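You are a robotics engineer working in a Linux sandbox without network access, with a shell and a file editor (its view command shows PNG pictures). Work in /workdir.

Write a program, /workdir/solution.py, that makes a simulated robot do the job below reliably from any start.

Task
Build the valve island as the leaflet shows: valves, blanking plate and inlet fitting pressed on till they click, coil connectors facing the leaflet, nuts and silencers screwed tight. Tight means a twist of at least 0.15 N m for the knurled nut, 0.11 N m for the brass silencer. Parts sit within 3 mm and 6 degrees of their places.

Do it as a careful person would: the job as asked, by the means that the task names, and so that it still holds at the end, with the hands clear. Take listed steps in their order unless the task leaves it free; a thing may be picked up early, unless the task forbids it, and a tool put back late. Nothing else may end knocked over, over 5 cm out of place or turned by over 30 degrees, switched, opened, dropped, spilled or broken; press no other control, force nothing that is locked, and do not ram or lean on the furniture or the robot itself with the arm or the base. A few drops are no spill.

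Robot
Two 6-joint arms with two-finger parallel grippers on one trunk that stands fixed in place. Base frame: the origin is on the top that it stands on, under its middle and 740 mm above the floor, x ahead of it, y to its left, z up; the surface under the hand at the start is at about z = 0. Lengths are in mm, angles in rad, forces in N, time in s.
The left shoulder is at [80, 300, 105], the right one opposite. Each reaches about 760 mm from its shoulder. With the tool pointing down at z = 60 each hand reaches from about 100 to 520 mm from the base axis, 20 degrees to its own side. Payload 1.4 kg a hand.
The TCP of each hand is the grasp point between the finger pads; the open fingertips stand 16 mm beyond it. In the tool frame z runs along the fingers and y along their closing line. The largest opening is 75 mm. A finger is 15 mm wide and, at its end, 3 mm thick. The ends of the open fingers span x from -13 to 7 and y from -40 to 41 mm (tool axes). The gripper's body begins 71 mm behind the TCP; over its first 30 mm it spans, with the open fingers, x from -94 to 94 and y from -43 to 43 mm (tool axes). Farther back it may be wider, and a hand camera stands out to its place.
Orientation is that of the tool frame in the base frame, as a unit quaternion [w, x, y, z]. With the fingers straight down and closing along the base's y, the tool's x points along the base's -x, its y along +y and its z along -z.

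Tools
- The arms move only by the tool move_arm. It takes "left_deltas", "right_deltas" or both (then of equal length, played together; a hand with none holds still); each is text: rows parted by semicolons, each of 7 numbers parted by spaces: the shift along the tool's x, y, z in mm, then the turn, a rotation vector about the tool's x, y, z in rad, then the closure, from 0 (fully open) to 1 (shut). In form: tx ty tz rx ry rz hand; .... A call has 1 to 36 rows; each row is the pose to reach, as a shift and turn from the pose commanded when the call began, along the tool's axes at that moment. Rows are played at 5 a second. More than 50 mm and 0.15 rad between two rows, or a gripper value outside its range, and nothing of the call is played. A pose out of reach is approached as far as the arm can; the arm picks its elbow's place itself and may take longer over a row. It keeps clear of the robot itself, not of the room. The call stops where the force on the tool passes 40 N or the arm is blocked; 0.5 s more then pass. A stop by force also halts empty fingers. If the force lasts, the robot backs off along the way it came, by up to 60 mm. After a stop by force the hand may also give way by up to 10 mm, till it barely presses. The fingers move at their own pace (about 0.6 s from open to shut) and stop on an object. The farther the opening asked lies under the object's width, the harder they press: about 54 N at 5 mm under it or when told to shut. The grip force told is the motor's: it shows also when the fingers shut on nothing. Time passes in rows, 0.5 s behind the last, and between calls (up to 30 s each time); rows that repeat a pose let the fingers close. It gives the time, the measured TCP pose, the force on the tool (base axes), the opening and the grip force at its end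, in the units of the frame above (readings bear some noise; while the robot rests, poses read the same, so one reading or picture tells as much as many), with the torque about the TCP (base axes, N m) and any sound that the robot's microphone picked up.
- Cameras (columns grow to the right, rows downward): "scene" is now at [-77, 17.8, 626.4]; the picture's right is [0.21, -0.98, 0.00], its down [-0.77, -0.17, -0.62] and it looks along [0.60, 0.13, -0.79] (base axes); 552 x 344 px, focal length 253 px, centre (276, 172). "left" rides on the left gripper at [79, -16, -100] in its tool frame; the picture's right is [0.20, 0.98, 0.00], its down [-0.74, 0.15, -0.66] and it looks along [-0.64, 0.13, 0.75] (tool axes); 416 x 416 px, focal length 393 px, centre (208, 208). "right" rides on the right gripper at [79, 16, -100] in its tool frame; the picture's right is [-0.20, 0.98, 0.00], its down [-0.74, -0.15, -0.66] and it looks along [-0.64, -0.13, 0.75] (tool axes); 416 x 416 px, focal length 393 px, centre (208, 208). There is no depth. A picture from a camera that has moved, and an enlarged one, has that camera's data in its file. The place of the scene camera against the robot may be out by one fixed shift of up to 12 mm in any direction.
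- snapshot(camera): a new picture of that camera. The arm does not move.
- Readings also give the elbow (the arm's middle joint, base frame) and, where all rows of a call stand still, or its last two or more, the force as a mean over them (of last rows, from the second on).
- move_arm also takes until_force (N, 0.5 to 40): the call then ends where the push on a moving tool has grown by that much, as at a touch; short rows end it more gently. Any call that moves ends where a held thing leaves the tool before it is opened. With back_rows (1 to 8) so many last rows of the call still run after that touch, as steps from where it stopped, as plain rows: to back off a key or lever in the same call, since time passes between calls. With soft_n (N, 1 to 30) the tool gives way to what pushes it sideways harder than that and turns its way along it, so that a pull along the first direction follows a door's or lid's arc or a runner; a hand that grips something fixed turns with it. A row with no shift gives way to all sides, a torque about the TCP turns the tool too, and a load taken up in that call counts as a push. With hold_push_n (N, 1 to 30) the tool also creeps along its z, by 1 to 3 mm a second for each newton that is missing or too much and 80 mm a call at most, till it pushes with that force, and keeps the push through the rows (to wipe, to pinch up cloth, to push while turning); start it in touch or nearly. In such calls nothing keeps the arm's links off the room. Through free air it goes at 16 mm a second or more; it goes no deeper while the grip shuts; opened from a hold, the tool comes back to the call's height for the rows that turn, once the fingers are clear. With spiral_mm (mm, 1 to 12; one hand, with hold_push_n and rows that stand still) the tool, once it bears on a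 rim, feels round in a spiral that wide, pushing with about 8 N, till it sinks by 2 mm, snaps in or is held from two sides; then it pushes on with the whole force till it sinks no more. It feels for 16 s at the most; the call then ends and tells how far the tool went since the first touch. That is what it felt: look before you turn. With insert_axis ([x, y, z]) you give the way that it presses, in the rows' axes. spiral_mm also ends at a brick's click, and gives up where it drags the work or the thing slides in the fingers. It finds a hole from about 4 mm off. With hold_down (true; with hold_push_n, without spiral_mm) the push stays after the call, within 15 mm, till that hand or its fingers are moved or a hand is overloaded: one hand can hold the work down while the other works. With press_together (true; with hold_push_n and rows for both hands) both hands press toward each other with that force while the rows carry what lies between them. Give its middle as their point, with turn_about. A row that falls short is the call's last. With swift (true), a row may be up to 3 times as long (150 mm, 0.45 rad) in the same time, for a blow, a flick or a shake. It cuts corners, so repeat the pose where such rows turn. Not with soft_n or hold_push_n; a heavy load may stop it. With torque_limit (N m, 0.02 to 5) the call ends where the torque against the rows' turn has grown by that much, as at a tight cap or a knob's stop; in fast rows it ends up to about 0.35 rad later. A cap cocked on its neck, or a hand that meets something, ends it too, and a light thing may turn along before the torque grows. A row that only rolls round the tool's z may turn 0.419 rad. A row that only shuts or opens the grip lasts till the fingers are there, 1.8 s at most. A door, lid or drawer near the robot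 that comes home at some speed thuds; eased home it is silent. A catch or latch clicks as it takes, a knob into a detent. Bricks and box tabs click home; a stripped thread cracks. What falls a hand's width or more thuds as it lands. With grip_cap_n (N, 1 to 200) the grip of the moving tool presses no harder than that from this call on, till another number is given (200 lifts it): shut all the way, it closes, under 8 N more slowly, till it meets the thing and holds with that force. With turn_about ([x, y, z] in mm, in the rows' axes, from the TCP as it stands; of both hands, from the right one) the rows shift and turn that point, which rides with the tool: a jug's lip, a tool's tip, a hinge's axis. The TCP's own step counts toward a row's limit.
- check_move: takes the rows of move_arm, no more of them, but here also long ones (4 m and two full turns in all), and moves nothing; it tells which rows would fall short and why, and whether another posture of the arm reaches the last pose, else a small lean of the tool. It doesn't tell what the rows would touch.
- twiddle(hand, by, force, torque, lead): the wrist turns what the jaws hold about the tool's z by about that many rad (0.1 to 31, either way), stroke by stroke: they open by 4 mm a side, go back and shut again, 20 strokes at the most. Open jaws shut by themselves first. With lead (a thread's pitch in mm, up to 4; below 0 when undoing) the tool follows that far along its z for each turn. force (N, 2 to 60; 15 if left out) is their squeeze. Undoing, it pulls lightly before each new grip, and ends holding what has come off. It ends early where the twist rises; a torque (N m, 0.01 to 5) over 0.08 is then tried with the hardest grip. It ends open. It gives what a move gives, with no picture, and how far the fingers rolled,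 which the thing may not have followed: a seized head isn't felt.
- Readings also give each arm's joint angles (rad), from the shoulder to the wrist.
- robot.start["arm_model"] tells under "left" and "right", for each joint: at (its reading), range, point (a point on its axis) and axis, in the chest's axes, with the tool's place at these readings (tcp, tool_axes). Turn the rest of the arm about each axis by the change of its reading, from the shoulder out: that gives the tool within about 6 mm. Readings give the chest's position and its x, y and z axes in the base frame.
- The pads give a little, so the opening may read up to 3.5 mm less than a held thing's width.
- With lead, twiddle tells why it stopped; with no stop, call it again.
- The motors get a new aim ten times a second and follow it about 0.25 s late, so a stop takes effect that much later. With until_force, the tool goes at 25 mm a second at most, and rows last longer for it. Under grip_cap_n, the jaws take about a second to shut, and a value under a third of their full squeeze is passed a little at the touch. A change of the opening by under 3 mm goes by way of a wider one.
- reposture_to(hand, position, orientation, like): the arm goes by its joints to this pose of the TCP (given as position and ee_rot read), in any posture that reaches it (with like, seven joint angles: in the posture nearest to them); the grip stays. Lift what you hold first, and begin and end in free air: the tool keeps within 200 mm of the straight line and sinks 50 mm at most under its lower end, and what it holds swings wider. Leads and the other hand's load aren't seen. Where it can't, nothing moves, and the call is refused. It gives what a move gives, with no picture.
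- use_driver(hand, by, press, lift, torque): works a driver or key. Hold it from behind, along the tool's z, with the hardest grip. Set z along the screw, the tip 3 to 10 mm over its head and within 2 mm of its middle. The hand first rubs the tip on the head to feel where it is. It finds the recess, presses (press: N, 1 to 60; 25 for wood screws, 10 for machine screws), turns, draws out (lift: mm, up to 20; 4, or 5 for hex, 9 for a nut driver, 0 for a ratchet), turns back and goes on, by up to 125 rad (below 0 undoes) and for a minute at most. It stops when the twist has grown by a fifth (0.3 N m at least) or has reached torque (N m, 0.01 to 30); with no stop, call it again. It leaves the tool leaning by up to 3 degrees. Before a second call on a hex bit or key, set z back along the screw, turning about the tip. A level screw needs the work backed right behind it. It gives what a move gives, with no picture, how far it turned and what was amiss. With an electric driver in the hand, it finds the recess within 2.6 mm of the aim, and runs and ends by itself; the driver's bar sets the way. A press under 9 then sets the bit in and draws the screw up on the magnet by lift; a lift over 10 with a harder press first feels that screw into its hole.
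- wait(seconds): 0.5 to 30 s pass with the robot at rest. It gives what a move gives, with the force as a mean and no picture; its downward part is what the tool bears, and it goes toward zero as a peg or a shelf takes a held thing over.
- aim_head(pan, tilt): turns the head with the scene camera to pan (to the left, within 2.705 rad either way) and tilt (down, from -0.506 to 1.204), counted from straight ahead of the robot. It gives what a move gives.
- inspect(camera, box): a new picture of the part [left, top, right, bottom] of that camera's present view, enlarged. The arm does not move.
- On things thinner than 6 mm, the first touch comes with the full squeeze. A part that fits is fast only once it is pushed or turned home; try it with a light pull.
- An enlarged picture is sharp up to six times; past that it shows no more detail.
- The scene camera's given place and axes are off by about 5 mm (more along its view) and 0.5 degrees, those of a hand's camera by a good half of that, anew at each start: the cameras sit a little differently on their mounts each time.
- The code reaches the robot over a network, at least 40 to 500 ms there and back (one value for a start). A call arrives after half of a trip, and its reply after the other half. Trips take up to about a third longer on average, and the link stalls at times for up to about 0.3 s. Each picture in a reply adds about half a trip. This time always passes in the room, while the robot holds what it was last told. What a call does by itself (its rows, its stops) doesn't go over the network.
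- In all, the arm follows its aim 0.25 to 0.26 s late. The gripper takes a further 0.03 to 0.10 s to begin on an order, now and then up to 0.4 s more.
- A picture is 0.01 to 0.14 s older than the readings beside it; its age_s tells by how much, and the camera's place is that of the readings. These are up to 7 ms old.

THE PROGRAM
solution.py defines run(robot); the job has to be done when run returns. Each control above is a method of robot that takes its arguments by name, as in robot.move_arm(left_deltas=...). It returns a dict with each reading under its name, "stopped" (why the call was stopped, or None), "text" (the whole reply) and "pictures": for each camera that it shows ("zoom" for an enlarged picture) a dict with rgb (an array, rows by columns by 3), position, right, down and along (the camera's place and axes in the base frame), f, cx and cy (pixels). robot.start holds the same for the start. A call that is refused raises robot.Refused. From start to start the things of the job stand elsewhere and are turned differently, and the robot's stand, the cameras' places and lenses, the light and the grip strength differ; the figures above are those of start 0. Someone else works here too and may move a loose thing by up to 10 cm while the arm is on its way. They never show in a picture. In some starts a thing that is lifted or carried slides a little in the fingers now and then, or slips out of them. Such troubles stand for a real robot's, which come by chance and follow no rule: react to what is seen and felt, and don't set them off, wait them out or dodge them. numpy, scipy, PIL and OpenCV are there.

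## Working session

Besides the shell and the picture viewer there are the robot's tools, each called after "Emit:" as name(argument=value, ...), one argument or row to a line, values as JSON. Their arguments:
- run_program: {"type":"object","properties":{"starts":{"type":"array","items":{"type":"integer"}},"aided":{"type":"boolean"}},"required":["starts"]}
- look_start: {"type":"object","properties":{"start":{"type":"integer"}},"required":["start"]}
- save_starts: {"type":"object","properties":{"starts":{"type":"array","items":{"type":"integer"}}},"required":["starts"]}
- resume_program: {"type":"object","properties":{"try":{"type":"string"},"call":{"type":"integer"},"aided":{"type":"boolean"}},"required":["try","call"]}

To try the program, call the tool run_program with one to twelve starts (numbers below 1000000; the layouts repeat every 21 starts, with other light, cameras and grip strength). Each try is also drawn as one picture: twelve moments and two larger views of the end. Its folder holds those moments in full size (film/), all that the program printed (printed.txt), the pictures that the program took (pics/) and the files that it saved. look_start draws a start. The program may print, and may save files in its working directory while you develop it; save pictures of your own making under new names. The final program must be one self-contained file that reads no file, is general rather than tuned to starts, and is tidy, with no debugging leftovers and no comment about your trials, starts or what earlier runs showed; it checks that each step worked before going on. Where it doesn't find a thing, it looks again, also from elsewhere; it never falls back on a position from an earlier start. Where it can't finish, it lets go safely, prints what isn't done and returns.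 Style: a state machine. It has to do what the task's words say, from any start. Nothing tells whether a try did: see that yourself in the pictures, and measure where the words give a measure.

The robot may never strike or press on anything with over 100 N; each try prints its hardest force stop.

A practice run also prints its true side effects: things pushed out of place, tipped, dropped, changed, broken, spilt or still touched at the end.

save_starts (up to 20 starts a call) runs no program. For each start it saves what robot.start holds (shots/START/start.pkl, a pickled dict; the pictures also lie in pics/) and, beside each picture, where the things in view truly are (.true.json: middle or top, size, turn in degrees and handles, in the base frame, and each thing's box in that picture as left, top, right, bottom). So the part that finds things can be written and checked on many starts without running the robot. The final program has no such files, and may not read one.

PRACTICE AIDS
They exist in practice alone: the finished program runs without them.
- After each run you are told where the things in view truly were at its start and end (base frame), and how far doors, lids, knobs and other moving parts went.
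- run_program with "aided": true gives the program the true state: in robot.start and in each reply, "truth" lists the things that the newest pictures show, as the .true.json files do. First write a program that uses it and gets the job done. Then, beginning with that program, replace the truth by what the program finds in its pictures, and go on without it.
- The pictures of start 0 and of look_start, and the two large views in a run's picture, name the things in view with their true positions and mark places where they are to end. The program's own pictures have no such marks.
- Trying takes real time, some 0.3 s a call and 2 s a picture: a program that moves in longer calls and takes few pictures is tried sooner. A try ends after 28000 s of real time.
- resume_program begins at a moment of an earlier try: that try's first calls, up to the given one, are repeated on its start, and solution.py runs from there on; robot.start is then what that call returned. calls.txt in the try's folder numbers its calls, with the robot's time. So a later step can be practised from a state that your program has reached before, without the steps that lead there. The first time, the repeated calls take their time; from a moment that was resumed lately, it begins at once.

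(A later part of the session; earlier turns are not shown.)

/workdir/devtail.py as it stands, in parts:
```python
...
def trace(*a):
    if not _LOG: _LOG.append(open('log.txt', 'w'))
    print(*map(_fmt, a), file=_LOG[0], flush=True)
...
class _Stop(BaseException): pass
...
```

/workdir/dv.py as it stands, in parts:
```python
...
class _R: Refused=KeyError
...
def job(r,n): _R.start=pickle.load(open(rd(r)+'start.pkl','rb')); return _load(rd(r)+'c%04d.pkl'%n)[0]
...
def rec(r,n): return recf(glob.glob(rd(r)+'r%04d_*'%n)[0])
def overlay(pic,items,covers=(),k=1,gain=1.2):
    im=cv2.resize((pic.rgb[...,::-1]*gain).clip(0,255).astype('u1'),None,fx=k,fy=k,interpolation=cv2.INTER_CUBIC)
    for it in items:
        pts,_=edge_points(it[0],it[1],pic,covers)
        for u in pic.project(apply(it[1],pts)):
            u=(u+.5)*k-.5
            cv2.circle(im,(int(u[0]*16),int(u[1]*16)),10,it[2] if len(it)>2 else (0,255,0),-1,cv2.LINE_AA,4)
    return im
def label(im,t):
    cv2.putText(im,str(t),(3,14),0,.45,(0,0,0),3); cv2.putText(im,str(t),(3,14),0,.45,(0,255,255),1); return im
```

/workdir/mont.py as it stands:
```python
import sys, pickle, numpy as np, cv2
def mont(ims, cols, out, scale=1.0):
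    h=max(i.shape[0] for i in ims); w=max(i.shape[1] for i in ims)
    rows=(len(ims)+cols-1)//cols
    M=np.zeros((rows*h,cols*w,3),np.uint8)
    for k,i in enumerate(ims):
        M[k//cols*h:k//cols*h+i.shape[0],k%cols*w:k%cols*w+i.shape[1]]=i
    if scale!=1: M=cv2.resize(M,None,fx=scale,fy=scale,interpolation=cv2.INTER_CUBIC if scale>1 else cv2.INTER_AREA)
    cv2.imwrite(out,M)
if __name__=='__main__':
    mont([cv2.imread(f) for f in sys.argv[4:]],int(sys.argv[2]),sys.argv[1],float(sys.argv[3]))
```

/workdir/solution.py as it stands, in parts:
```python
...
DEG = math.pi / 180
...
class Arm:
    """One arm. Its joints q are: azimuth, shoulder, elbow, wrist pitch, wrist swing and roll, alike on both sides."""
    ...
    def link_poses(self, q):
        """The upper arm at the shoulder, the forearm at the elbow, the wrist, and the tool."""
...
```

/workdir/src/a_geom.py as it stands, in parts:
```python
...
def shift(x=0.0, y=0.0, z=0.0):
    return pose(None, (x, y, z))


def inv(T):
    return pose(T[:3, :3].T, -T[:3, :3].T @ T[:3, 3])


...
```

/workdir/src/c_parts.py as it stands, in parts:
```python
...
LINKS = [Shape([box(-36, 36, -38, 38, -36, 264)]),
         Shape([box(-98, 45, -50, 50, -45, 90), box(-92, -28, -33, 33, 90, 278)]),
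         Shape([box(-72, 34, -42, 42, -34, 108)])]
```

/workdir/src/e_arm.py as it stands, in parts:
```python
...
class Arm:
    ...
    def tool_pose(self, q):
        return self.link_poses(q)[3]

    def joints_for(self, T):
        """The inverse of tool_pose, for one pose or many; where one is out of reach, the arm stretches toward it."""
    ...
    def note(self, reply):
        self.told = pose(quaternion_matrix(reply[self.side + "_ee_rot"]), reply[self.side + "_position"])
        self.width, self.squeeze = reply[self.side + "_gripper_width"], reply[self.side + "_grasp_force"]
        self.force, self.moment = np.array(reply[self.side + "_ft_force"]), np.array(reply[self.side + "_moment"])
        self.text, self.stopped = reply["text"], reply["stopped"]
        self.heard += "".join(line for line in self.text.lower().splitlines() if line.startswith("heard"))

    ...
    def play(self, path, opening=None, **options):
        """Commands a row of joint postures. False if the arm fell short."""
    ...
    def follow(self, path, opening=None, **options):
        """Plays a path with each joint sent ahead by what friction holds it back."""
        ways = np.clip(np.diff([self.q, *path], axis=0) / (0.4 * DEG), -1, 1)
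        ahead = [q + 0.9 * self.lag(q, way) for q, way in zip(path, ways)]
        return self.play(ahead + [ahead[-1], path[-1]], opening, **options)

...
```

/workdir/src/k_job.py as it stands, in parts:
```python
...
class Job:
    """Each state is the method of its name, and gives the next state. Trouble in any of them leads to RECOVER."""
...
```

```bash
cd /workdir && cat build.py devtail.py x_few.py x_fric.py lg tm.py ed.py dv.py; ls; ls runs/033_start12
```

```text
"""build.py final | build.py [-r try call [STATE]] [-x 'stop expression'] [-f extra.py]"""
import sys,glob,re
a=sys.argv[1:]; s=''.join(open(f).read() for f in sorted(glob.glob('/workdir/src/*.py')))
if a==['final']:
    s=''.join(l for l in s.splitlines(True) if not re.match(r'\s*(trace|show|checkpoint)\(',l))
else:
    def opt(k):
        if k not in a: return []
        r=a[a.index(k)+1:]; return r[:next((i for i,x in enumerate(r) if x in('-r','-x','-f')),len(r))]
    r=opt('-r'); s+=open('/workdir/devtail.py').read()
    s+='RESUME = %r\ndef HOOK(job, state): return %s\n'%(r and [r[0],int(r[1]),*r[2:]],(opt('-x') or ['False'])[0])
    for f in opt('-f'): s+=open(f).read()
compile(s,'solution.py','exec'); open('/workdir/solution.py','w').write(s)


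# ---------------- development only ----------------
import os, pickle, time, traceback, sys
_LOG = []; _S = {'n': 0, 'pic': 0, 't': 0, 'rec': []}
def _fmt(a):
    if isinstance(a, (float, np.floating)): return '%.2f' % a
    if isinstance(a, np.ndarray): return '[' + ' '.join('%.1f' % v for v in a.ravel()) + ']'
    if isinstance(a, (list, tuple)): return '(' + ' '.join(map(_fmt, a)) + ')'
    return str(a)
def trace(*a):
    if not _LOG: _LOG.append(open('log.txt', 'w'))
    print(*map(_fmt, a), file=_LOG[0], flush=True)
def d6(d): return np.r_[d[:3], d[3:] / DEG]
def show(name, pic, items, covers=()):
    im = (pic.rgb[..., ::-1] * 1.2).clip(0, 255).astype('u1').copy()
    for shape, T in items:
        for u in pic.project(apply(T, edge_points(shape, T, pic, covers)[0])):
            cv2.circle(im, (int(u[0] * 16), int(u[1] * 16)), 10, (0, 255, 0), -1, cv2.LINE_AA, 4)
    t = '%d %s' % (_S['n'], name)
    cv2.putText(im, t, (3, 14), 0, .45, (0, 0, 0), 3); cv2.putText(im, t, (3, 14), 0, .45, (0, 255, 255), 1)
    cv2.imwrite('o%04d_%s.jpg' % (_S['n'], name), im)
    _dump({'name': name, 'png': cv2.imencode('.png', pic.rgb)[1], 'f': pic.f, 'middle': pic.middle, 'camera': pic.camera,
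           'poses': [T for _, T in items], 'kinds': [next((k for k in SHAPES if SHAPES[k] is s), None) for s, _ in items],
           'tool': _S['job'].arm.tool, 'width': _S['job'].arm.width, 'truth': _S.get('truth')}, 'r%04d_%s.pkl' % (_S['n'], name))
def _named():
    g = globals(); d = {k: v for k, v in g.items() if isinstance(v, (Shape, type)) and getattr(v, '__module__', __name__) == Shape.__module__ or k in ('Thread', 'State')}
    d.update({'S_' + k: v for k, v in SHAPES.items()}); d['robot'] = _S.get('robot'); return d
def _dump(o, fn):
    ids = {id(v): k for k, v in _named().items() if v is not None}
    with open(fn, 'wb') as f:
        class P(pickle.Pickler):
            def persistent_id(s, x): return ids.get(id(x))
        P(f).dump(o)
def _load(fn):
    d = _named()
    class U(pickle.Unpickler):
        def persistent_load(s, k): return d[k]
    return U(open(fn, 'rb')).load()
class _Stop(BaseException): pass
class _Spy:
    def __init__(s, robot): s._r = robot; s.start = robot.start; s.Refused = robot.Refused
    def __getattr__(s, k):
        f = getattr(s._r, k)
        def g(**kw):
            _S['n'] += 1
            try: r = f(**kw)
            except s.Refused as e: trace('   #%d' % _S['n'], k, 'REFUSED', str(e)[:200]); raise
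            if r.get('truth'): _S['truth'] = r['truth']
            _S['t'] = r.get('time_s', _S['t'])
            if k not in ('snapshot', 'inspect'):
                h = kw.get('hand') or ('right' if 'right_deltas' in kw else 'left')
                x = ' | '.join(l for l in r['text'].split('\n') if not l.startswith(('right_', 'left_', 'chest', 'head', 'time_s', 'stops so far')) and 'joints allow' not in l)
                trace('   #%d' % _S['n'], k, kw.get(h + '_deltas', '').count(';') + 1, 't', r.get('time_s'), 'F', r.get(h + '_ft_force'), 'M', r.get(h + '_moment'), 'w', r.get(h + '_gripper_width'), r.get(h + '_grasp_force'), r.get(h + '_position'))
                if x.strip(): trace('  !%d' % _S['n'], x[:300])
            return r
        return g
def checkpoint(job, state):
    _S['job'] = job; job.head.whole._tones = None
    trace('==', _S['n'], 't%d' % _S['t'], state.name, job.slot or '')
    _dump((job, state.name), 'c%04d.pkl' % _S['n'])
    if HOOK(job, state): raise _Stop()
def run(robot):
    robot = _S['robot'] = _Spy(robot)
    try:
        if RESUME:
            d = '/workdir/runs/%s/' % RESUME[0]
            robot.start = pickle.load(open(d + 'start.pkl', 'rb')); _S['n'] = RESUME[1]
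            job, name = _load(d + 'c%04d.pkl' % RESUME[1]); state = State[RESUME[2] if len(RESUME) > 2 else name]
        else:
            job, state = Job(robot), State.FIND_MANIFOLD
        pickle.dump(robot.start, open('start.pkl', 'wb')); _S['job'] = job
        job.run(state)
    except _Stop: trace('stopped by hook')
    except Exception: trace(traceback.format_exc()); print(traceback.format_exc()[-300:])
_all_slots=island_slots
def island_slots(order):
    c='yellow' if int(_S['robot'].start['left_position'][0]*10)%2 else 'blue'
    return [s for s in _all_slots(order) if s.step==3 or c in str(s)]
_rec=Job.recover
def _recover(job):
    _S['recs']=_S.get('recs',0)+1
    if _S['recs']>2: raise _Stop()
    return _rec(job)
Job.recover=_recover
def _truth(job,name):
    job.arm.picture(); return [(t['centre'],t['yaw'],t['tilt']) for t in _S['truth'] if name in t['name']]
def _fric(job):
    W,w,A=job.world,job.worker,job.arm; part=[p for p in W.loose if p.kind=='plate'][0]
    w.set_opening(0)
    for tilt,roll,N in ((30,0,3),(30,0,10),(60,90,3),(60,90,10),(60,90,18)):
      for attempt in range(3):
        others=W.obstacles(part,*W.arms)
        top=apply(part.T,[0,0,16]); b=bearing(A,top); u=rz(b)[:,0]*(1 if norm(top-A.foot)<480 else -1)
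        touch=plan_touch(A,(top,),[pointing_down(b,tilt*DEG)@rz(s*roll*DEG) for s in (1,-1)],0,others)
        if not touch: trace('no touch'); break
        tool,c=touch; w.approach(tool,15); before=part.middle
        try: w.locate(part,25)
        except Trouble:
            w.rise(60); W.loose.remove(part); part=[p for p in w.look_at(top,130) if p.kind=='plate'][0]; continue
        tool=shift(*(part.middle-before))@tool
        A.settle(shift(z=8)@tool,c,1.5,3,3*DEG); t0=_truth(job,'plate'); A.dip(10,c); A.push(N,c); T0=A.tool; q0=A.q; a0=A.aim; J=A.jacobian(q0,c)
        for f in np.arange(.3,3,.15):
            A.play([a0+u@J[:3]*f*(N+2)/STIFFNESS]*3); d=(apply(A.tool,c)-apply(T0,c))@rz(b)
            trace('DRAG',tilt,N,A.force@rz(b),d)
            if norm(d)>9: break
        A.push(0,c); w.rise(20); trace('TRUTH',t0,_truth(job,'plate')); break
def _stretch(job):
    A=job.world.arms[0]; D=[]
    q=np.array([25,66,13.76+4,10,0,0])*DEG; A.follow([np.r_[A.q[0],q[1:]],q])
    p=job.head.face(A.link_poses(A.q)[1][:3,3]); p=job.head.picture(np.array([T[:3,3] for T in A.link_poses(A.q)]),60)
    show('stretch',p,list(zip(LINKS,A.link_poses(A.q))))
    for s in ([0,0,3,0],[0,0,-3,0])*2+([0,-5,10,-5],[0,5,-10,5])*2+([0,-1,0,0],[0,1,0,0])*2+([1,0,0,0],[-1,0,0,0]):
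        q0=A.q; A.follow([q0+np.r_[s,0,0]*DEG]); trace('STEP',s,(A.q-q0)/DEG,A.q/DEG)
def _limits(job):
    A=job.world.arms[0]; O=job.world.arms[1]; rng=np.random.default_rng(1); D=[]
    while len(D)<330:
        aim=[np.zeros(3),np.zeros(3),O.foot,A.foot][len(D)%4]; u=rz(rng.uniform(-4,4))[:,0]; z=rng.uniform(10,110)
        R=pointing_down(rng.uniform(-4,4),rng.uniform(-30,50)*DEG)
        Ts=np.array([pose(R,aim+u*d+z*UP) for d in np.arange(260,20,-10)]); Q,room=A.postures(Ts); n=int(np.cumprod(room>DEG).sum())
        if n<14: continue
        path=[*np.linspace(A.aim,Q[0],10)[1:-1],*Q[:n]]
        try: t=job.robot.check_move(**{A.side+'_deltas':A.rows(path,[44]*len(path))})['text']
        except job.robot.Refused as e: t=str(e)
        D.append((np.array(path),t))
    pickle.dump((D,A.side,O.q),open('lim.pkl','wb'))
_rl=Job.read_leaflet
def _which(job):
    M=job.world.M[:3,3]; trace('M',M)
    if norm(M[:2]-[417,219])<15: return _stretch(job)
    if job.arm.side=='right': return _limits(job)
    return _rl(job)
Job.read_leaflet=_which; Job.choose=Job.search=_fric
#!/bin/bash
# lg RUN [from call] [lines]
d=$(ls -d /workdir/runs/*$1|tail -1); awk -v n=${2:-0} '/^== /{on=($2>=n)} on' $d/log.txt | grep -v "^   #\|^  ![0-9]* stops so far.*N$" | head -${3:-200} | cut -c1-170
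import os,sys,glob
d=sorted(glob.glob('/workdir/runs/*'+sys.argv[1]))[-1]; L=[l.split() for l in open(d+'/log.txt') if l.startswith('==')]
tot={}
for a,b in zip(L,L[1:]):
    r=os.path.getmtime(d+'/c%04d.pkl'%int(b[1]))-os.path.getmtime(d+'/c%04d.pkl'%int(a[1])); x=tot.setdefault(a[3],[0,0,0,0])
    x[0]+=1; x[1]+=int(b[1])-int(a[1]); x[2]+=int(b[2][1:])-int(a[2][1:]); x[3]+=r
for k,v in tot.items(): print(k,'n %d calls %d sim %d real %d'%tuple(v))
def sub(fn,a,b):
    import glob
    fn=glob.glob('/workdir/src/%s_*'%fn)[0] if len(fn)==1 else '/workdir/'+fn
    s=open(fn).read(); assert s.count(a)>=1,(fn,a); open(fn,'w').write(s.replace(a,b))
def between(fn,a,b,new):
    """replace from the start of a up to (not including) b"""
    import glob
    fn=glob.glob('/workdir/src/%s_*'%fn)[0] if len(fn)==1 else '/workdir/'+fn
    s=open(fn).read(); i=s.index(a); j=s.index(b,i+1) if b else len(s); open(fn,'w').write(s[:i]+new+s[j:])
"""offline access to the records of dev runs"""
import os; os.environ['OPENBLAS_NUM_THREADS']='1'
import glob
for _f in sorted(glob.glob('/workdir/src/*.py'))+['/workdir/devtail.py']: exec(compile(open(_f).read(),_f,'exec'))
np.set_printoptions(precision=2,suppress=True,linewidth=200)
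from mont import mont
def trace(*a): print(*map(_fmt,a))
def show(*a): pass
class _R: Refused=KeyError
_S['robot']=_R
def rd(r): return sorted(glob.glob('/workdir/runs/*'+r))[-1]+'/'
def job(r,n): _R.start=pickle.load(open(rd(r)+'start.pkl','rb')); return _load(rd(r)+'c%04d.pkl'%n)[0]
def recf(fn):
    d=_load(fn); d['pic']=Picture({'rgb':cv2.imdecode(d['png'],1),'f':d['f'],'cx':d['middle'][0]+.5,'cy':d['middle'][1]+.5},d['camera']); return d
def rec(r,n): return recf(glob.glob(rd(r)+'r%04d_*'%n)[0])
def overlay(pic,items,covers=(),k=1,gain=1.2):
    im=cv2.resize((pic.rgb[...,::-1]*gain).clip(0,255).astype('u1'),None,fx=k,fy=k,interpolation=cv2.INTER_CUBIC)
    for it in items:
        pts,_=edge_points(it[0],it[1],pic,covers)
        for u in pic.project(apply(it[1],pts)):
            u=(u+.5)*k-.5
            cv2.circle(im,(int(u[0]*16),int(u[1]*16)),10,it[2] if len(it)>2 else (0,255,0),-1,cv2.LINE_AA,4)
    return im
def label(im,t):
    cv2.putText(im,str(t),(3,14),0,.45,(0,0,0),3); cv2.putText(im,str(t),(3,14),0,.45,(0,255,255),1); return im
__pycache__
build.py
calib.py
dev.py
devtail.py
dv.py
e13
ed.py
lg
lib.py
mont.py
pics
probe.py
rect.py
runs
shots
solution.py
src
start0
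t1.py
t10.py
t11.py
t12.py
t13.py
t14.py
t15.py
t16.py
t17.py
t18.py
t2.py
t3.py
t4.py
t5.py
t6.py
t7.py
t8.py
t9.py
tm.py
tmp
x_few.py
x_fric.py
x_sysid.py
c0000.pkl
c0008.pkl
c0009.pkl
c0010.pkl
calls.txt
film
film.png
log.txt
o0014_stretch.jpg
pics
printed.txt
r0014_stretch.pkl
solution.py
start.pkl
```

View /workdir/runs/033_start12/o0014_stretch.jpg

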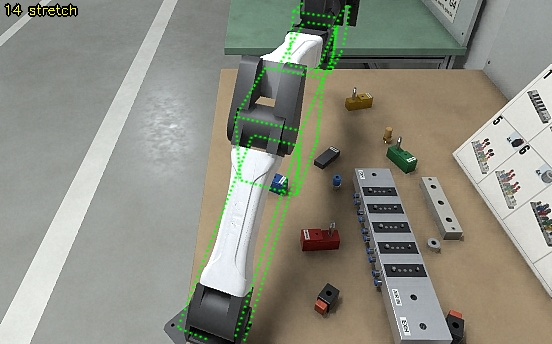

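```bash
cd /workdir && cat runs/033_start12/log.txt | cut -c1-260 | tail -50
```

```text
== 0 t0 FIND_MANIFOLD 
   #1 reposture_to 1 t 1.30 F (0.40 -0.20 -0.30) M (-0.01 0.00 -0.01) w 75.10 0.00 (172.20 530.20 122.40)
   #2 move_arm 9 t 3.70 F (-1.70 -1.30 -1.50) M (0.02 -0.08 0.00) w 75.10 0.10 (148.60 543.80 139.10)
   #3 reposture_to 1 t 4.50 F (0.10 0.10 0.20) M (-0.01 0.00 0.02) w 75.10 0.10 (387.20 -219.50 122.50)
   #4 move_arm 6 t 6.20 F (1.00 -0.30 1.50) M (0.00 0.00 -0.04) w 75.10 0.00 (200.40 -269.20 141.00)
   #5 aim_head 1 t 7.40 F (-0.20 -1.80 -1.10) M (0.02 -0.01 -0.03) w 75.10 0.00 (148.20 544.10 139.30)
manifold (0.74 0.93)
rack (1.00 1.00 0.35) [-97.7 123.9 0.1]
== 8 t7 READ_LEAFLET 
M [419.7 218.6 -0.0]
   #9 move_arm 32 t 15.20 F (-2.30 -1.00 -0.70) M (-0.01 -0.03 0.02) w 75.10 0.10 (725.90 600.80 279.50)
  !9 stopped in row 32 (left hand): the arm was blocked; the commanded pose is now the measured one
TROUBLE the left arm was stopped: stopped in row 32 (left hand): the arm was blocked; the commanded pose is now the measured one
== 9 t15 RECOVER 
   #10 reposture_to 1 t 16.00 F (-2.10 -0.90 0.50) M (0.02 0.01 -0.01) w 75.10 0.10 (723.30 599.60 297.80)
== 10 t16 READ_LEAFLET 
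M [419.7 218.6 -0.0]
   #11 move_arm 5 t 17.60 F (2.50 1.40 -0.10) M (-0.06 0.04 0.01) w 75.10 0.10 (729.50 608.40 215.60)
   #12 aim_head 1 t 18.90 F (1.90 0.50 0.20) M (0.00 0.04 -0.01) w 75.10 0.00 (729.90 608.30 225.80)
   #15 move_arm 4 t 20.60 F (1.60 1.10 -1.40) M (0.05 -0.11 -0.01) w 75.10 0.00 (729.70 607.70 189.80)
STEP (0 0 3 0) [-0.0 0.1 2.9 0.1 0.1 -0.1] [24.8 67.6 20.8 11.1 0.3 -0.3]
   #16 move_arm 3 t 21.80 F (0.50 -0.10 -0.80) M (-0.02 0.00 0.00) w 75.10 0.10 (731.10 607.90 201.60)
STEP (0 0 -3 0) [-0.0 0.6 -2.3 -0.1 0.1 0.0] [24.8 68.1 18.6 11.0 0.4 -0.3]
   #17 move_arm 4 t 23.20 F (0.20 0.40 -0.40) M (0.03 0.02 0.00) w 75.10 0.10 (729.40 606.80 185.50)
STEP (0 0 3 0) [-0.0 -1.4 4.4 -0.8 -0.1 -0.0] [24.7 66.8 23.0 10.2 0.3 -0.3]
   #18 move_arm 3 t 24.40 F (-1.50 -0.10 -0.50) M (-0.04 0.05 0.02) w 75.10 0.10 (730.90 606.90 188.60)
STEP (0 0 -3 0) [-0.1 1.1 -2.4 0.7 -0.0 0.0] [24.7 67.8 20.6 10.9 0.3 -0.3]
   #19 move_arm 3 t 25.50 F (-4.80 -1.40 -1.20) M (0.02 -0.02 0.00) w 75.10 0.10 (725.80 603.40 210.10)
STEP (0 -5 10 -5) [-0.1 -7.2 11.8 -7.4 -0.2 -0.1] [24.5 60.6 32.5 3.4 0.1 -0.3]
   #20 move_arm 3 t 26.80 F (2.50 1.20 -0.20) M (-0.02 0.06 0.04) w 75.10 0.10 (732.10 606.10 177.80)
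STEP (0 5 -10 5) [0.0 7.6 -10.9 7.1 0.2 0.1] [24.6 68.2 21.5 10.5 0.3 -0.2]
   #21 move_arm 3 t 28.10 F (-5.80 -2.40 -1.50) M (0.03 -0.01 0.01) w 75.10 0.00 (724.60 603.00 192.40)
STEP (0 -5 10 -5) [0.0 -8.1 14.4 -8.4 -0.1 -0.1] [24.6 60.1 36.0 2.1 0.2 -0.4]
   #22 move_arm 3 t 29.20 F (2.80 0.10 -0.80) M (-0.02 0.05 0.03) w 75.10 0.10 (730.10 606.40 162.10)
STEP (0 5 -10 5) [0.1 6.2 -8.1 5.4 0.1 0.0] [24.7 66.3 27.8 7.5 0.3 -0.3]
   #23 move_arm 3 t 30.40 F (-3.30 -1.00 -0.80) M (-0.01 -0.04 0.00) w 75.10 0.10 (728.40 605.70 167.30)
STEP (0 -1 0 0) [-0.0 -1.6 2.3 -1.1 -0.1 -0.0] [24.7 64.7 30.1 6.4 0.2 -0.4]
   #24 move_arm 3 t 31.70 F (-0.90 -0.10 -0.10) M (0.01 -0.02 0.00) w 75.10 0.10 (729.70 607.10 151.80)
STEP (0 1 0 0) [0.1 1.9 -1.3 0.8 0.1 0.1] [24.7 66.6 28.8 7.2 0.4 -0.3]
   #25 move_arm 3 t 33.20 F (0.70 -0.60 0.30) M (-0.05 0.00 0.00) w 75.10 0.10 (729.50 606.90 158.00)
STEP (0 -1 0 0) [-0.0 0.3 -1.9 1.5 -0.0 -0.0] [24.7 66.9 26.8 8.6 0.4 -0.3]
   #26 move_arm 3 t 34.40 F (0.50 0.50 -1.40) M (-0.03 -0.01 -0.01) w 75.10 0.10 (729.90 606.50 121.20)
STEP (0 1 0 0) [-0.1 4.1 -3.2 3.2 -0.1 -0.0] [24.7 71.0 23.6 11.8 0.3 -0.4]
   #27 move_arm 3 t 35.50 F (1.80 1.70 -0.80) M (0.00 -0.05 -0.02) w 75.10 0.10 (726.50 618.20 119.40)
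STEP (1 0 0 0) [0.9 1.8 -3.2 1.2 -0.1 -0.1] [25.6 72.8 20.4 13.0 0.3 -0.4]
   #28 move_arm 3 t 36.70 F (1.80 0.70 -0.90) M (0.01 0.03 0.03) w 75.10 0.00 (731.50 604.40 101.80)
STEP (-1 0 0 0) [-1.1 2.1 -1.9 1.9 0.1 0.0] [24.5 74.9 18.5 14.9 0.3 -0.4]
```

View /workdir/runs/033_start12/film.png

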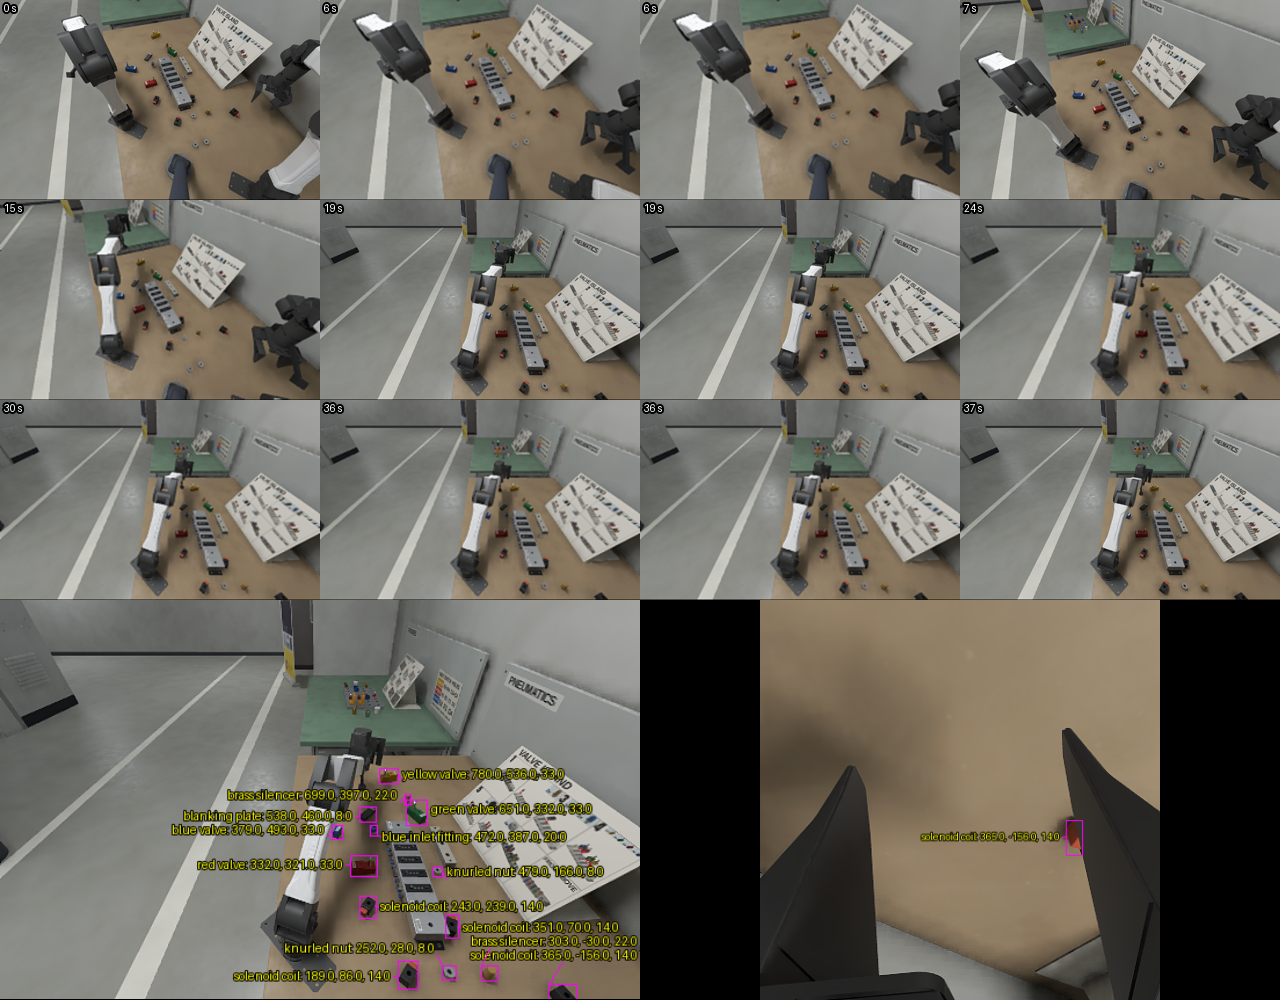

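```bash
cd /workdir && git init -q 2>/dev/null; printf 'runs/\nshots/\npics/\ntmp/\n__pycache__/\nstart0/\n' > .gitignore; git add -A >/dev/null 2>&1; git commit -qm "state before restoring bias" 2>&1 | tail -1; diff runs/031_start5/solution.py runs/033_start12/solution.py | head -120; cat > tmp/a.py <<'E'
from dv import *
for s in (0,2,12,13,7,11,5):
    st=pickle.load(open('shots/%d/start.pkl'%s,'rb')); _R.start=st
    for side in ('left','right'):
        A=Arm(_R,side); j=np.array(st[side+'_joint angles'])[[0,1,3,4,5,6]]; j[0]*=A.sign; j[4]-=math.pi/2
        print(s,side,j/DEG,(j-A.q)/DEG, np.array(st[side+'_elbow'])-A.link_poses(A.q)[1][:3,3])
E
PYTHONPATH=. python3 tmp/a.py
```

```text
bash: line 160: git: command not found
592c592
<         self.errors, self.bias = ERROR_USUAL.copy(), self.reading_bias(ERROR_USUAL)
---
>         self.errors, self.stand = ERROR_USUAL.copy(), self.foot_error(ERROR_USUAL)
635,636c635,638
<         R = rx(errors[9]) @ ry(errors[10])
<         return pose(R, self.foot + errors[6:9] - R @ self.foot)
---
>         """The shift and tilt of the whole arm; they take in that its readings are right in one posture."""
>         R, q = rx(errors[9]) @ ry(errors[10]), TRUE_POSTURE
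>         bias = (self.tool_pose(q) - self.tool_pose(q + self.joint_errors(q, errors)))[:3, 3]
>         return pose(R, self.foot + errors[6:9] + bias - R @ self.foot)
638,645c640,641
<     def reading_bias(self, errors):
<         """The shift from the tool's pose as told to where the motors alone would put it."""
<         q = TRUE_POSTURE
<         return shift(*(self.tool_pose(q) - self.tool_pose(q + self.joint_errors(q, errors)))[:3, 3])
< 
<     def true_pose(self, q, errors=None):
<         errors = self.errors if errors is None else errors
<         return self.foot_error(errors) @ self.tool_pose(q + self.joint_errors(q, errors))
---
>     def true_pose(self, q):
>         return self.stand @ self.tool_pose(q + self.joint_errors(q, self.errors))
649c645
<         true = self.joints_for(inv(self.foot_error(self.errors)) @ T)
---
>         true = self.joints_for(inv(self.stand) @ T)
650a647
>         to_ends = np.minimum(np.minimum(q, true + DEG) - self.low, self.high - np.maximum(q, true - DEG))
652c649
<         return q, np.minimum(np.minimum(q - self.low, self.high - q).min(-1), to_straight / 4 - DEG)
---
>         return q, np.minimum(to_ends.min(-1), to_straight / 4 - DEG)
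669c666
<         poses = self.foot_error(self.errors) @ np.array(self.link_poses(q + self.joint_errors(q, self.errors)))
---
>         poses = self.stand @ np.array(self.link_poses(q + self.joint_errors(q, self.errors)))
681c678
<         return self.joints_for(self.bias @ self.told)
---
>         return self.joints_for(self.told)
685c682
<         return self.joints_for(self.bias @ self.commanded)
---
>         return self.joints_for(self.commanded)
694,695c691,692
<         others = [s for s in self.sightings if norm(offset(s[0], self.told) * [1, 1, 1, 200, 200, 200]) > 20]
<         self.sightings = others[:4] + others[4:][-12:] + [(self.told, tool, np.linalg.inv(np.linalg.cholesky(spread)))]
---
>         others = [s for s in self.sightings if norm(s[0] - self.q) > 8 * DEG]
>         self.sightings = others[:4] + others[4:][-12:] + [(self.q, tool, np.linalg.inv(np.linalg.cholesky(spread)))]
699,701c696,698
<             bias = self.reading_bias(errors)
<             return np.array([white @ offset(T, self.true_pose(self.joints_for(bias @ told), errors))
<                              for told, T, white in self.sightings])
---
>             stand = self.foot_error(errors)
>             return np.array([white @ offset(T, stand @ self.tool_pose(q + self.joint_errors(q, errors)))
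>                              for q, T, white in self.sightings])
712c709
<         self.bias = self.reading_bias(self.errors)
---
>         self.stand = self.foot_error(self.errors)
756c753
<         T = self.commanded = inv(self.bias) @ self.tool_pose(np.clip(self.q, self.low + DEG, self.high - DEG))
---
>         T = self.commanded = self.tool_pose(np.clip(self.q, self.low + DEG, self.high - DEG))
765c762
<         back = inv(self.bias @ self.commanded)
---
>         back = inv(self.commanded)
796c793
<             self.commanded = inv(self.bias) @ self.tool_pose(steps[i:i + 36][-1])
---
>             self.commanded = self.tool_pose(steps[i:i + 36][-1])
2312,2322c2309,2357
< def HOOK(job, state): return _S["t"]>900
< _all_slots=island_slots
< def island_slots(order):
<     c='yellow' if int(_S['robot'].start['left_position'][0]*10)%2 else 'blue'
<     return [s for s in _all_slots(order) if s.step==3 or c in str(s)]
< _rec=Job.recover
< def _recover(job):
<     _S['recs']=_S.get('recs',0)+1
<     if _S['recs']>2: raise _Stop()
<     return _rec(job)
< Job.recover=_recover
---
> def HOOK(job, state): return False
> def _truth(job,name):
>     job.arm.picture(); return [(t['centre'],t['yaw'],t['tilt']) for t in _S['truth'] if name in t['name']]
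> def _fric(job):
>     W,w,A=job.world,job.worker,job.arm; part=[p for p in W.loose if p.kind=='plate'][0]
>     w.set_opening(0)
>     for tilt,roll,N in ((30,0,3),(30,0,10),(60,90,3),(60,90,10),(60,90,18)):
>       for attempt in range(3):
>         others=W.obstacles(part,*W.arms)
>         top=apply(part.T,[0,0,16]); b=bearing(A,top); u=rz(b)[:,0]*(1 if norm(top-A.foot)<480 else -1)
>         touch=plan_touch(A,(top,),[pointing_down(b,tilt*DEG)@rz(s*roll*DEG) for s in (1,-1)],0,others)
>         if not touch: trace('no touch'); break
>         tool,c=touch; w.approach(tool,15); before=part.middle
>         try: w.locate(part,25)
>         except Trouble:
>             w.rise(60); W.loose.remove(part); part=[p for p in w.look_at(top,130) if p.kind=='plate'][0]; continue
>         tool=shift(*(part.middle-before))@tool
>         A.settle(shift(z=8)@tool,c,1.5,3,3*DEG); t0=_truth(job,'plate'); A.dip(10,c); A.push(N,c); T0=A.tool; q0=A.q; a0=A.aim; J=A.jacobian(q0,c)
>         for f in np.arange(.3,3,.15):
>             A.play([a0+u@J[:3]*f*(N+2)/STIFFNESS]*3); d=(apply(A.tool,c)-apply(T0,c))@rz(b)
>             trace('DRAG',tilt,N,A.force@rz(b),d)
>             if norm(d)>9: break
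>         A.push(0,c); w.rise(20); trace('TRUTH',t0,_truth(job,'plate')); break
> def _stretch(job):
>     A=job.world.arms[0]; D=[]
>     q=np.array([25,66,13.76+4,10,0,0])*DEG; A.follow([np.r_[A.q[0],q[1:]],q])
>     p=job.head.face(A.link_poses(A.q)[1][:3,3]); p=job.head.picture(np.array([T[:3,3] for T in A.link_poses(A.q)]),60)
>     show('stretch',p,list(zip(LINKS,A.link_poses(A.q))))
>     for s in ([0,0,3,0],[0,0,-3,0])*2+([0,-5,10,-5],[0,5,-10,5])*2+([0,-1,0,0],[0,1,0,0])*2+([1,0,0,0],[-1,0,0,0]):
>         q0=A.q; A.follow([q0+np.r_[s,0,0]*DEG]); trace('STEP',s,(A.q-q0)/DEG,A.q/DEG)
> def _limits(job):Traceback (most recent call last):
  File "/workdir/tmp/a.py", line 1, in <module>
    from dv import *
  File "/workdir/dv.py", line 4, in <module>
    for _f in sorted(glob.glob('/workdir/src/*.py'))+['/workdir/devtail.py']: exec(compile(open(_f).read(),_f,'exec'))
                                                                              ~~~~^^^^^^^^^^^^^^^^^^^^^^^^^^^^^^^^^^^^
  File "/workdir/src/a_geom.py", line 12, in <module>
    import cv2
ModuleNotFoundError: No module named 'cv2'
```

```bash
cd /workdir && rm -f .gitignore; cat > py <<'E'
#!/bin/bash
cd /workdir; PYTHONPATH=/workdir:$PYTHONPATH python3 "$@"
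E
chmod +x py; mkdir -p bak; cp -r src bak/src_033; ./py tmp/a.py
```

```text
Traceback (most recent call last):
  File "/workdir/tmp/a.py", line 3, in <module>
    st=pickle.load(open('shots/%d/start.pkl'%s,'rb')); _R.start=st
                                                       ^^
NameError: name '_R' is not defined
```

```bash
cd /workdir && sed -i 's/^from dv import \*/exec(open("dv.py").read())/' tmp/a.py && ./py tmp/a.py
```

```text
0 left [-0.52 25.21 76.2  79.3  -0.68  0.69] [-0.01  0.02 -0.02  0.03 -1.37  1.31] [-0.35  0.28 -0.2 ]
0 right [11.92 25.5  74.08 81.47 -0.68 11.4 ] [ 0.04 -0.03 -0.01  0.08  0.12 -0.12] [ 0.21  0.38 -0.23]
2 left [-0.69  4.41 97.92 78.32 -0.62  0.69] [-0.01 -0.   -0.08  0.06 -1.2   1.36] [-0.22 -0.52 -0.22]
2 right [ 0.52 25.61 73.28 81.99 -0.5   0.8 ] [ 0.02 -0.02  0.01 -0.01 -0.03 -0.15] [-0.1  -0.16 -0.12]
12 left [ 55.69   2.58 102.79  75.97   0.41 -55.18] [   0.04   -0.06    0.08   -0.08    0.84 -110.36] [-0.15 -0.65  0.28]
12 right [11.97 25.5  74.03 81.7  -0.5  11.52] [-0.03 -0.   -0.06  0.01  0.11 -0.02] [ 0.28  0.2  -0.29]
13 left [-0.69  4.41 97.98 78.21 -0.68  0.92] [-0.03 -0.05  0.04 -0.08 -1.37  1.8 ] [-0.41 -0.44 -0.1 ]
13 right [ 0.52 26.01 73.63 81.59 -0.68  0.8 ] [ 0.05 -0.06  0.25 -0.21 -0.09 -0.01] [ 0.06 -0.12 -0.13]
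7 left [-0.52 25.21 75.4  79.98 -0.79  0.8 ] [-0.07  0.05 -0.05  0.03 -1.6   1.59] [-0.23  0.24  0.05]
7 right [ 11.12   4.13 100.32  76.2   -0.62  10.77] [-0.05  0.05  0.05 -0.06 -0.15 -0.04] [-0.11  0.5  -0.53]
11 left [ 62.22  22.17  81.42  76.49   0.53 -61.19] [  -0.03    0.01   -0.05    0.01    0.99 -122.42] [0.42 0.14 0.51]
11 right [11.97 25.5  74.08 81.7  -0.62 11.52] [-0.07 -0.05 -0.01 -0.04  0.02  0.05] [ 0.19  0.16 -0.18]
5 left [-11.92  24.98  74.2   81.47  -0.62  11.4 ] [-0.02  0.03 -0.15  0.06 -1.12 22.84] [ 0.44  0.19 -0.25]
5 right [ 0.52 26.01 73.51 81.88 -0.62  0.92] [ 0.03  0.06 -0.03  0.11 -0.03  0.09] [ 0.37 -0.25 -0.38]
```

```bash
cd /workdir && cat > tmp/a.py <<'E'
exec(open("dv.py").read())
J=job('033_start12',10); A=J.world.arms[0]; d=rec('033_start12',14); pic=d['pic']
told=inv(A.stand)@d['tool']; 
q=A.joints_for(told); q=q-A.errors[:6]; print(q/DEG, A.tool_pose(q)[:3,3])
T=A.tool_pose(q); ims=[]
for s in (0,-12,-21,-28):
    qq=A.joints_for(shift(s,0,-2)@T)+np.array([0,0,0,-7,0,0])*DEG; print(qq/DEG)
    ims.append(label(overlay(pic,list(zip(LINKS,A.link_poses(qq))),k=1.5)[:,220:600].copy(),s))
cv2.imwrite('tmp/o.jpg',np.hstack(ims))
E
./py tmp/a.py
```

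```text
[24.78 67.46 17.88 11.    0.19 -0.17] [729.5 608.4 215.6]
[24.78 66.14 21.01  2.2   0.19 -0.17]
[25.29 57.56 37.69 -5.91  0.69 -0.12]
[25.69 53.77 44.79 -9.21  1.08 -0.07]
[ 26.    51.29  49.34 -11.28   1.4   -0.04]
```

View /workdir/tmp/o.jpg

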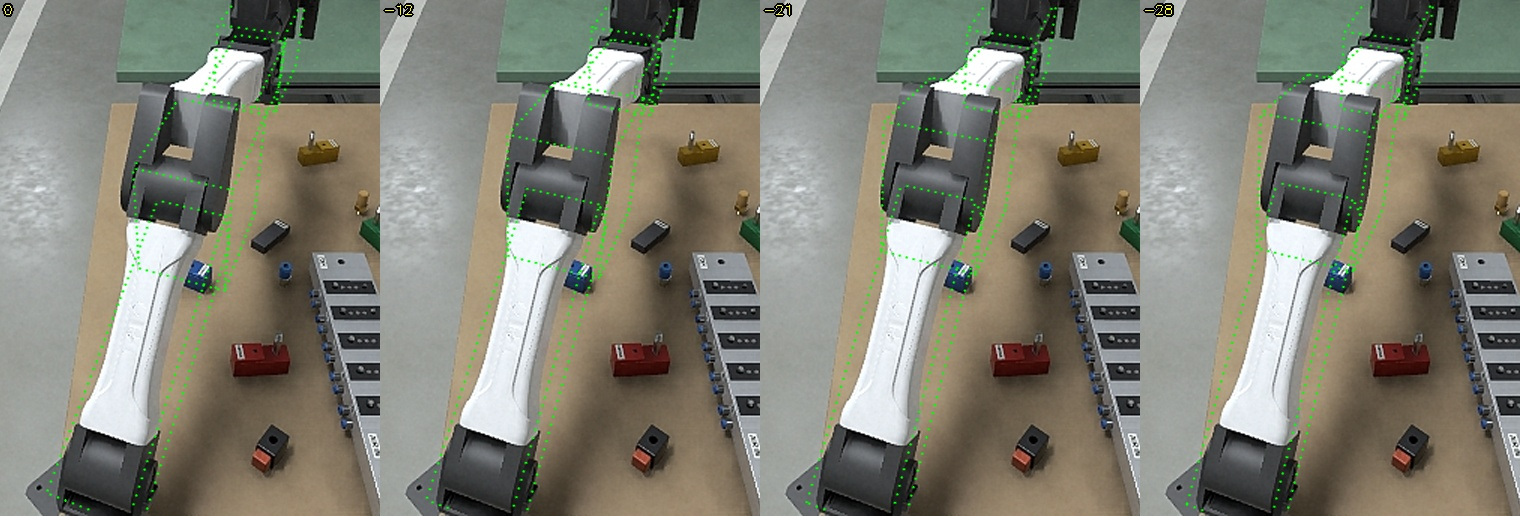

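```bash
cd /workdir && cat > x_m.py <<'E'
def _m(job):
    A=job.world.arms[0]; R=job.robot
    def rd(tag):
        a=A.q; r=R.wait(seconds=1.0); A.note(r); j=np.array(r[A.side+'_joint angles'])[[0,1,3,4,5,6]]
        trace(tag,'aim',' '.join('%.2f'%v for v in A.aim/DEG),'| end',' '.join('%.2f'%v for v in (a-A.aim)/DEG),'| later',' '.join('%.2f'%v for v in (A.q-A.aim)/DEG),'| read',' '.join('%.2f'%v for v in j[1:4]/DEG), (A.told-A.commanded)[:3,3])
    for bend in (70,40,25,15):
        q=np.array([20,66-bend/2,13.76+bend,45-bend/2,0,0])*DEG
        A.follow([np.r_[A.q[0],q[1:]],q]); rd('GO')
        for az in (45,70,45,20):
            q[0]=az*DEG; A.play(np.linspace(A.aim,q,14)[1:]); rd('AZ')
        for s in ([0,1.5,0,0],[0,-1.5,0,0],[0,-4,8,-4],[0,4,-8,4]):
            q=q+np.r_[s,0,0]*DEG; A.follow(np.linspace(A.aim,q,5)[1:]); rd('ST')
    raise _Stop()
Job.read_leaflet=_m
E
python3 build.py -f x_m.py
```

```text
(no output)
```

Emit:
run_program(
  starts=[12],
)

```text
start 12: the program ran to its end; ended at 153 s after 80 calls; force stops 0; side effects: none; picture: runs/034_start12/film.png
truly, at the start (base frame, mm): solenoid coil middle [189.0, 86.0, 14.0], turned -86.0 degrees; solenoid coil middle [243.0, 239.0, 14.0], turned 96.0 degrees; solenoid coil middle [351.0, 70.0, 14.0], turned -71.0 degrees; solenoid coil middle [365.0, -156.0, 14.0], turned 155.0 degrees; blue valve middle [379.0, 493.0, 33.0], turned 15.0 degrees; knurled nut middle [120.0, -30.0, 8.0], turned -1.0 degrees; red valve middle [332.0, 321.0, 33.0], turned -131.0 degrees; knurled nut middle [479.0, 166.0, 8.0], turned -68.0 degrees; green valve middle [651.0, 332.0, 33.0], turned -19.0 degrees; knurled nut middle [155.0, -70.0, 8.0], turned 25.0 degrees;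 yellow valve middle [780.0, 536.0, 33.0], turned 60.0 degrees; knurled nut middle [252.0, 28.0, 8.0], turned -178.0 degrees; brass silencer middle [699.0, 397.0, 22.0], turned -70.0 degrees; brass silencer middle [303.0, -30.0, 22.0], turned -172.0 degrees; blue inlet fitting middle [472.0, 387.0, 20.0], turned 91.0 degrees; blanking plate middle [538.0, 460.0, 8.0], turned 92.0 degrees
truly, at the end (base frame, mm): solenoid coil middle [189.0, 86.0, 14.0], turned -86.0 degrees; solenoid coil middle [243.0, 239.0, 14.0], turned 96.0 degrees; solenoid coil middle [351.0, 70.0, 14.0], turned -71.0 degrees; solenoid coil middle [365.0, -156.0, 14.0], turned 155.0 degrees; blue valve middle [379.0, 493.0, 33.0], turned 15.0 degrees; knurled nut middle [120.0, -30.0, 8.0], turned -1.0 degrees; red valve middle [332.0, 321.0, 33.0], turned -131.0 degrees; knurled nut middle [479.0, 166.0, 8.0], turned -68.0 degrees; green valve middle [651.0, 332.0, 33.0], turned -19.0 degrees; knurled nut middle [155.0, -70.0, 8.0], turned 25.0 degrees; yellow valve middle [780.0, 536.0, 33.0], turned 60.0 degrees; knurled nut middle [252.0, 28.0, 8.0], turned -178.0 degrees; brass silencer middle [699.0, 397.0, 22.0], turned -70.0 degrees; brass silencer middle [303.0, -30.0, 22.0], turned -172.0 degrees; blue inlet fitting middle [472.0, 387.0, 20.0], turned 91.0 degrees; blanking plate middle [538.0, 460.0, 8.0], turned 92.0 degrees
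```

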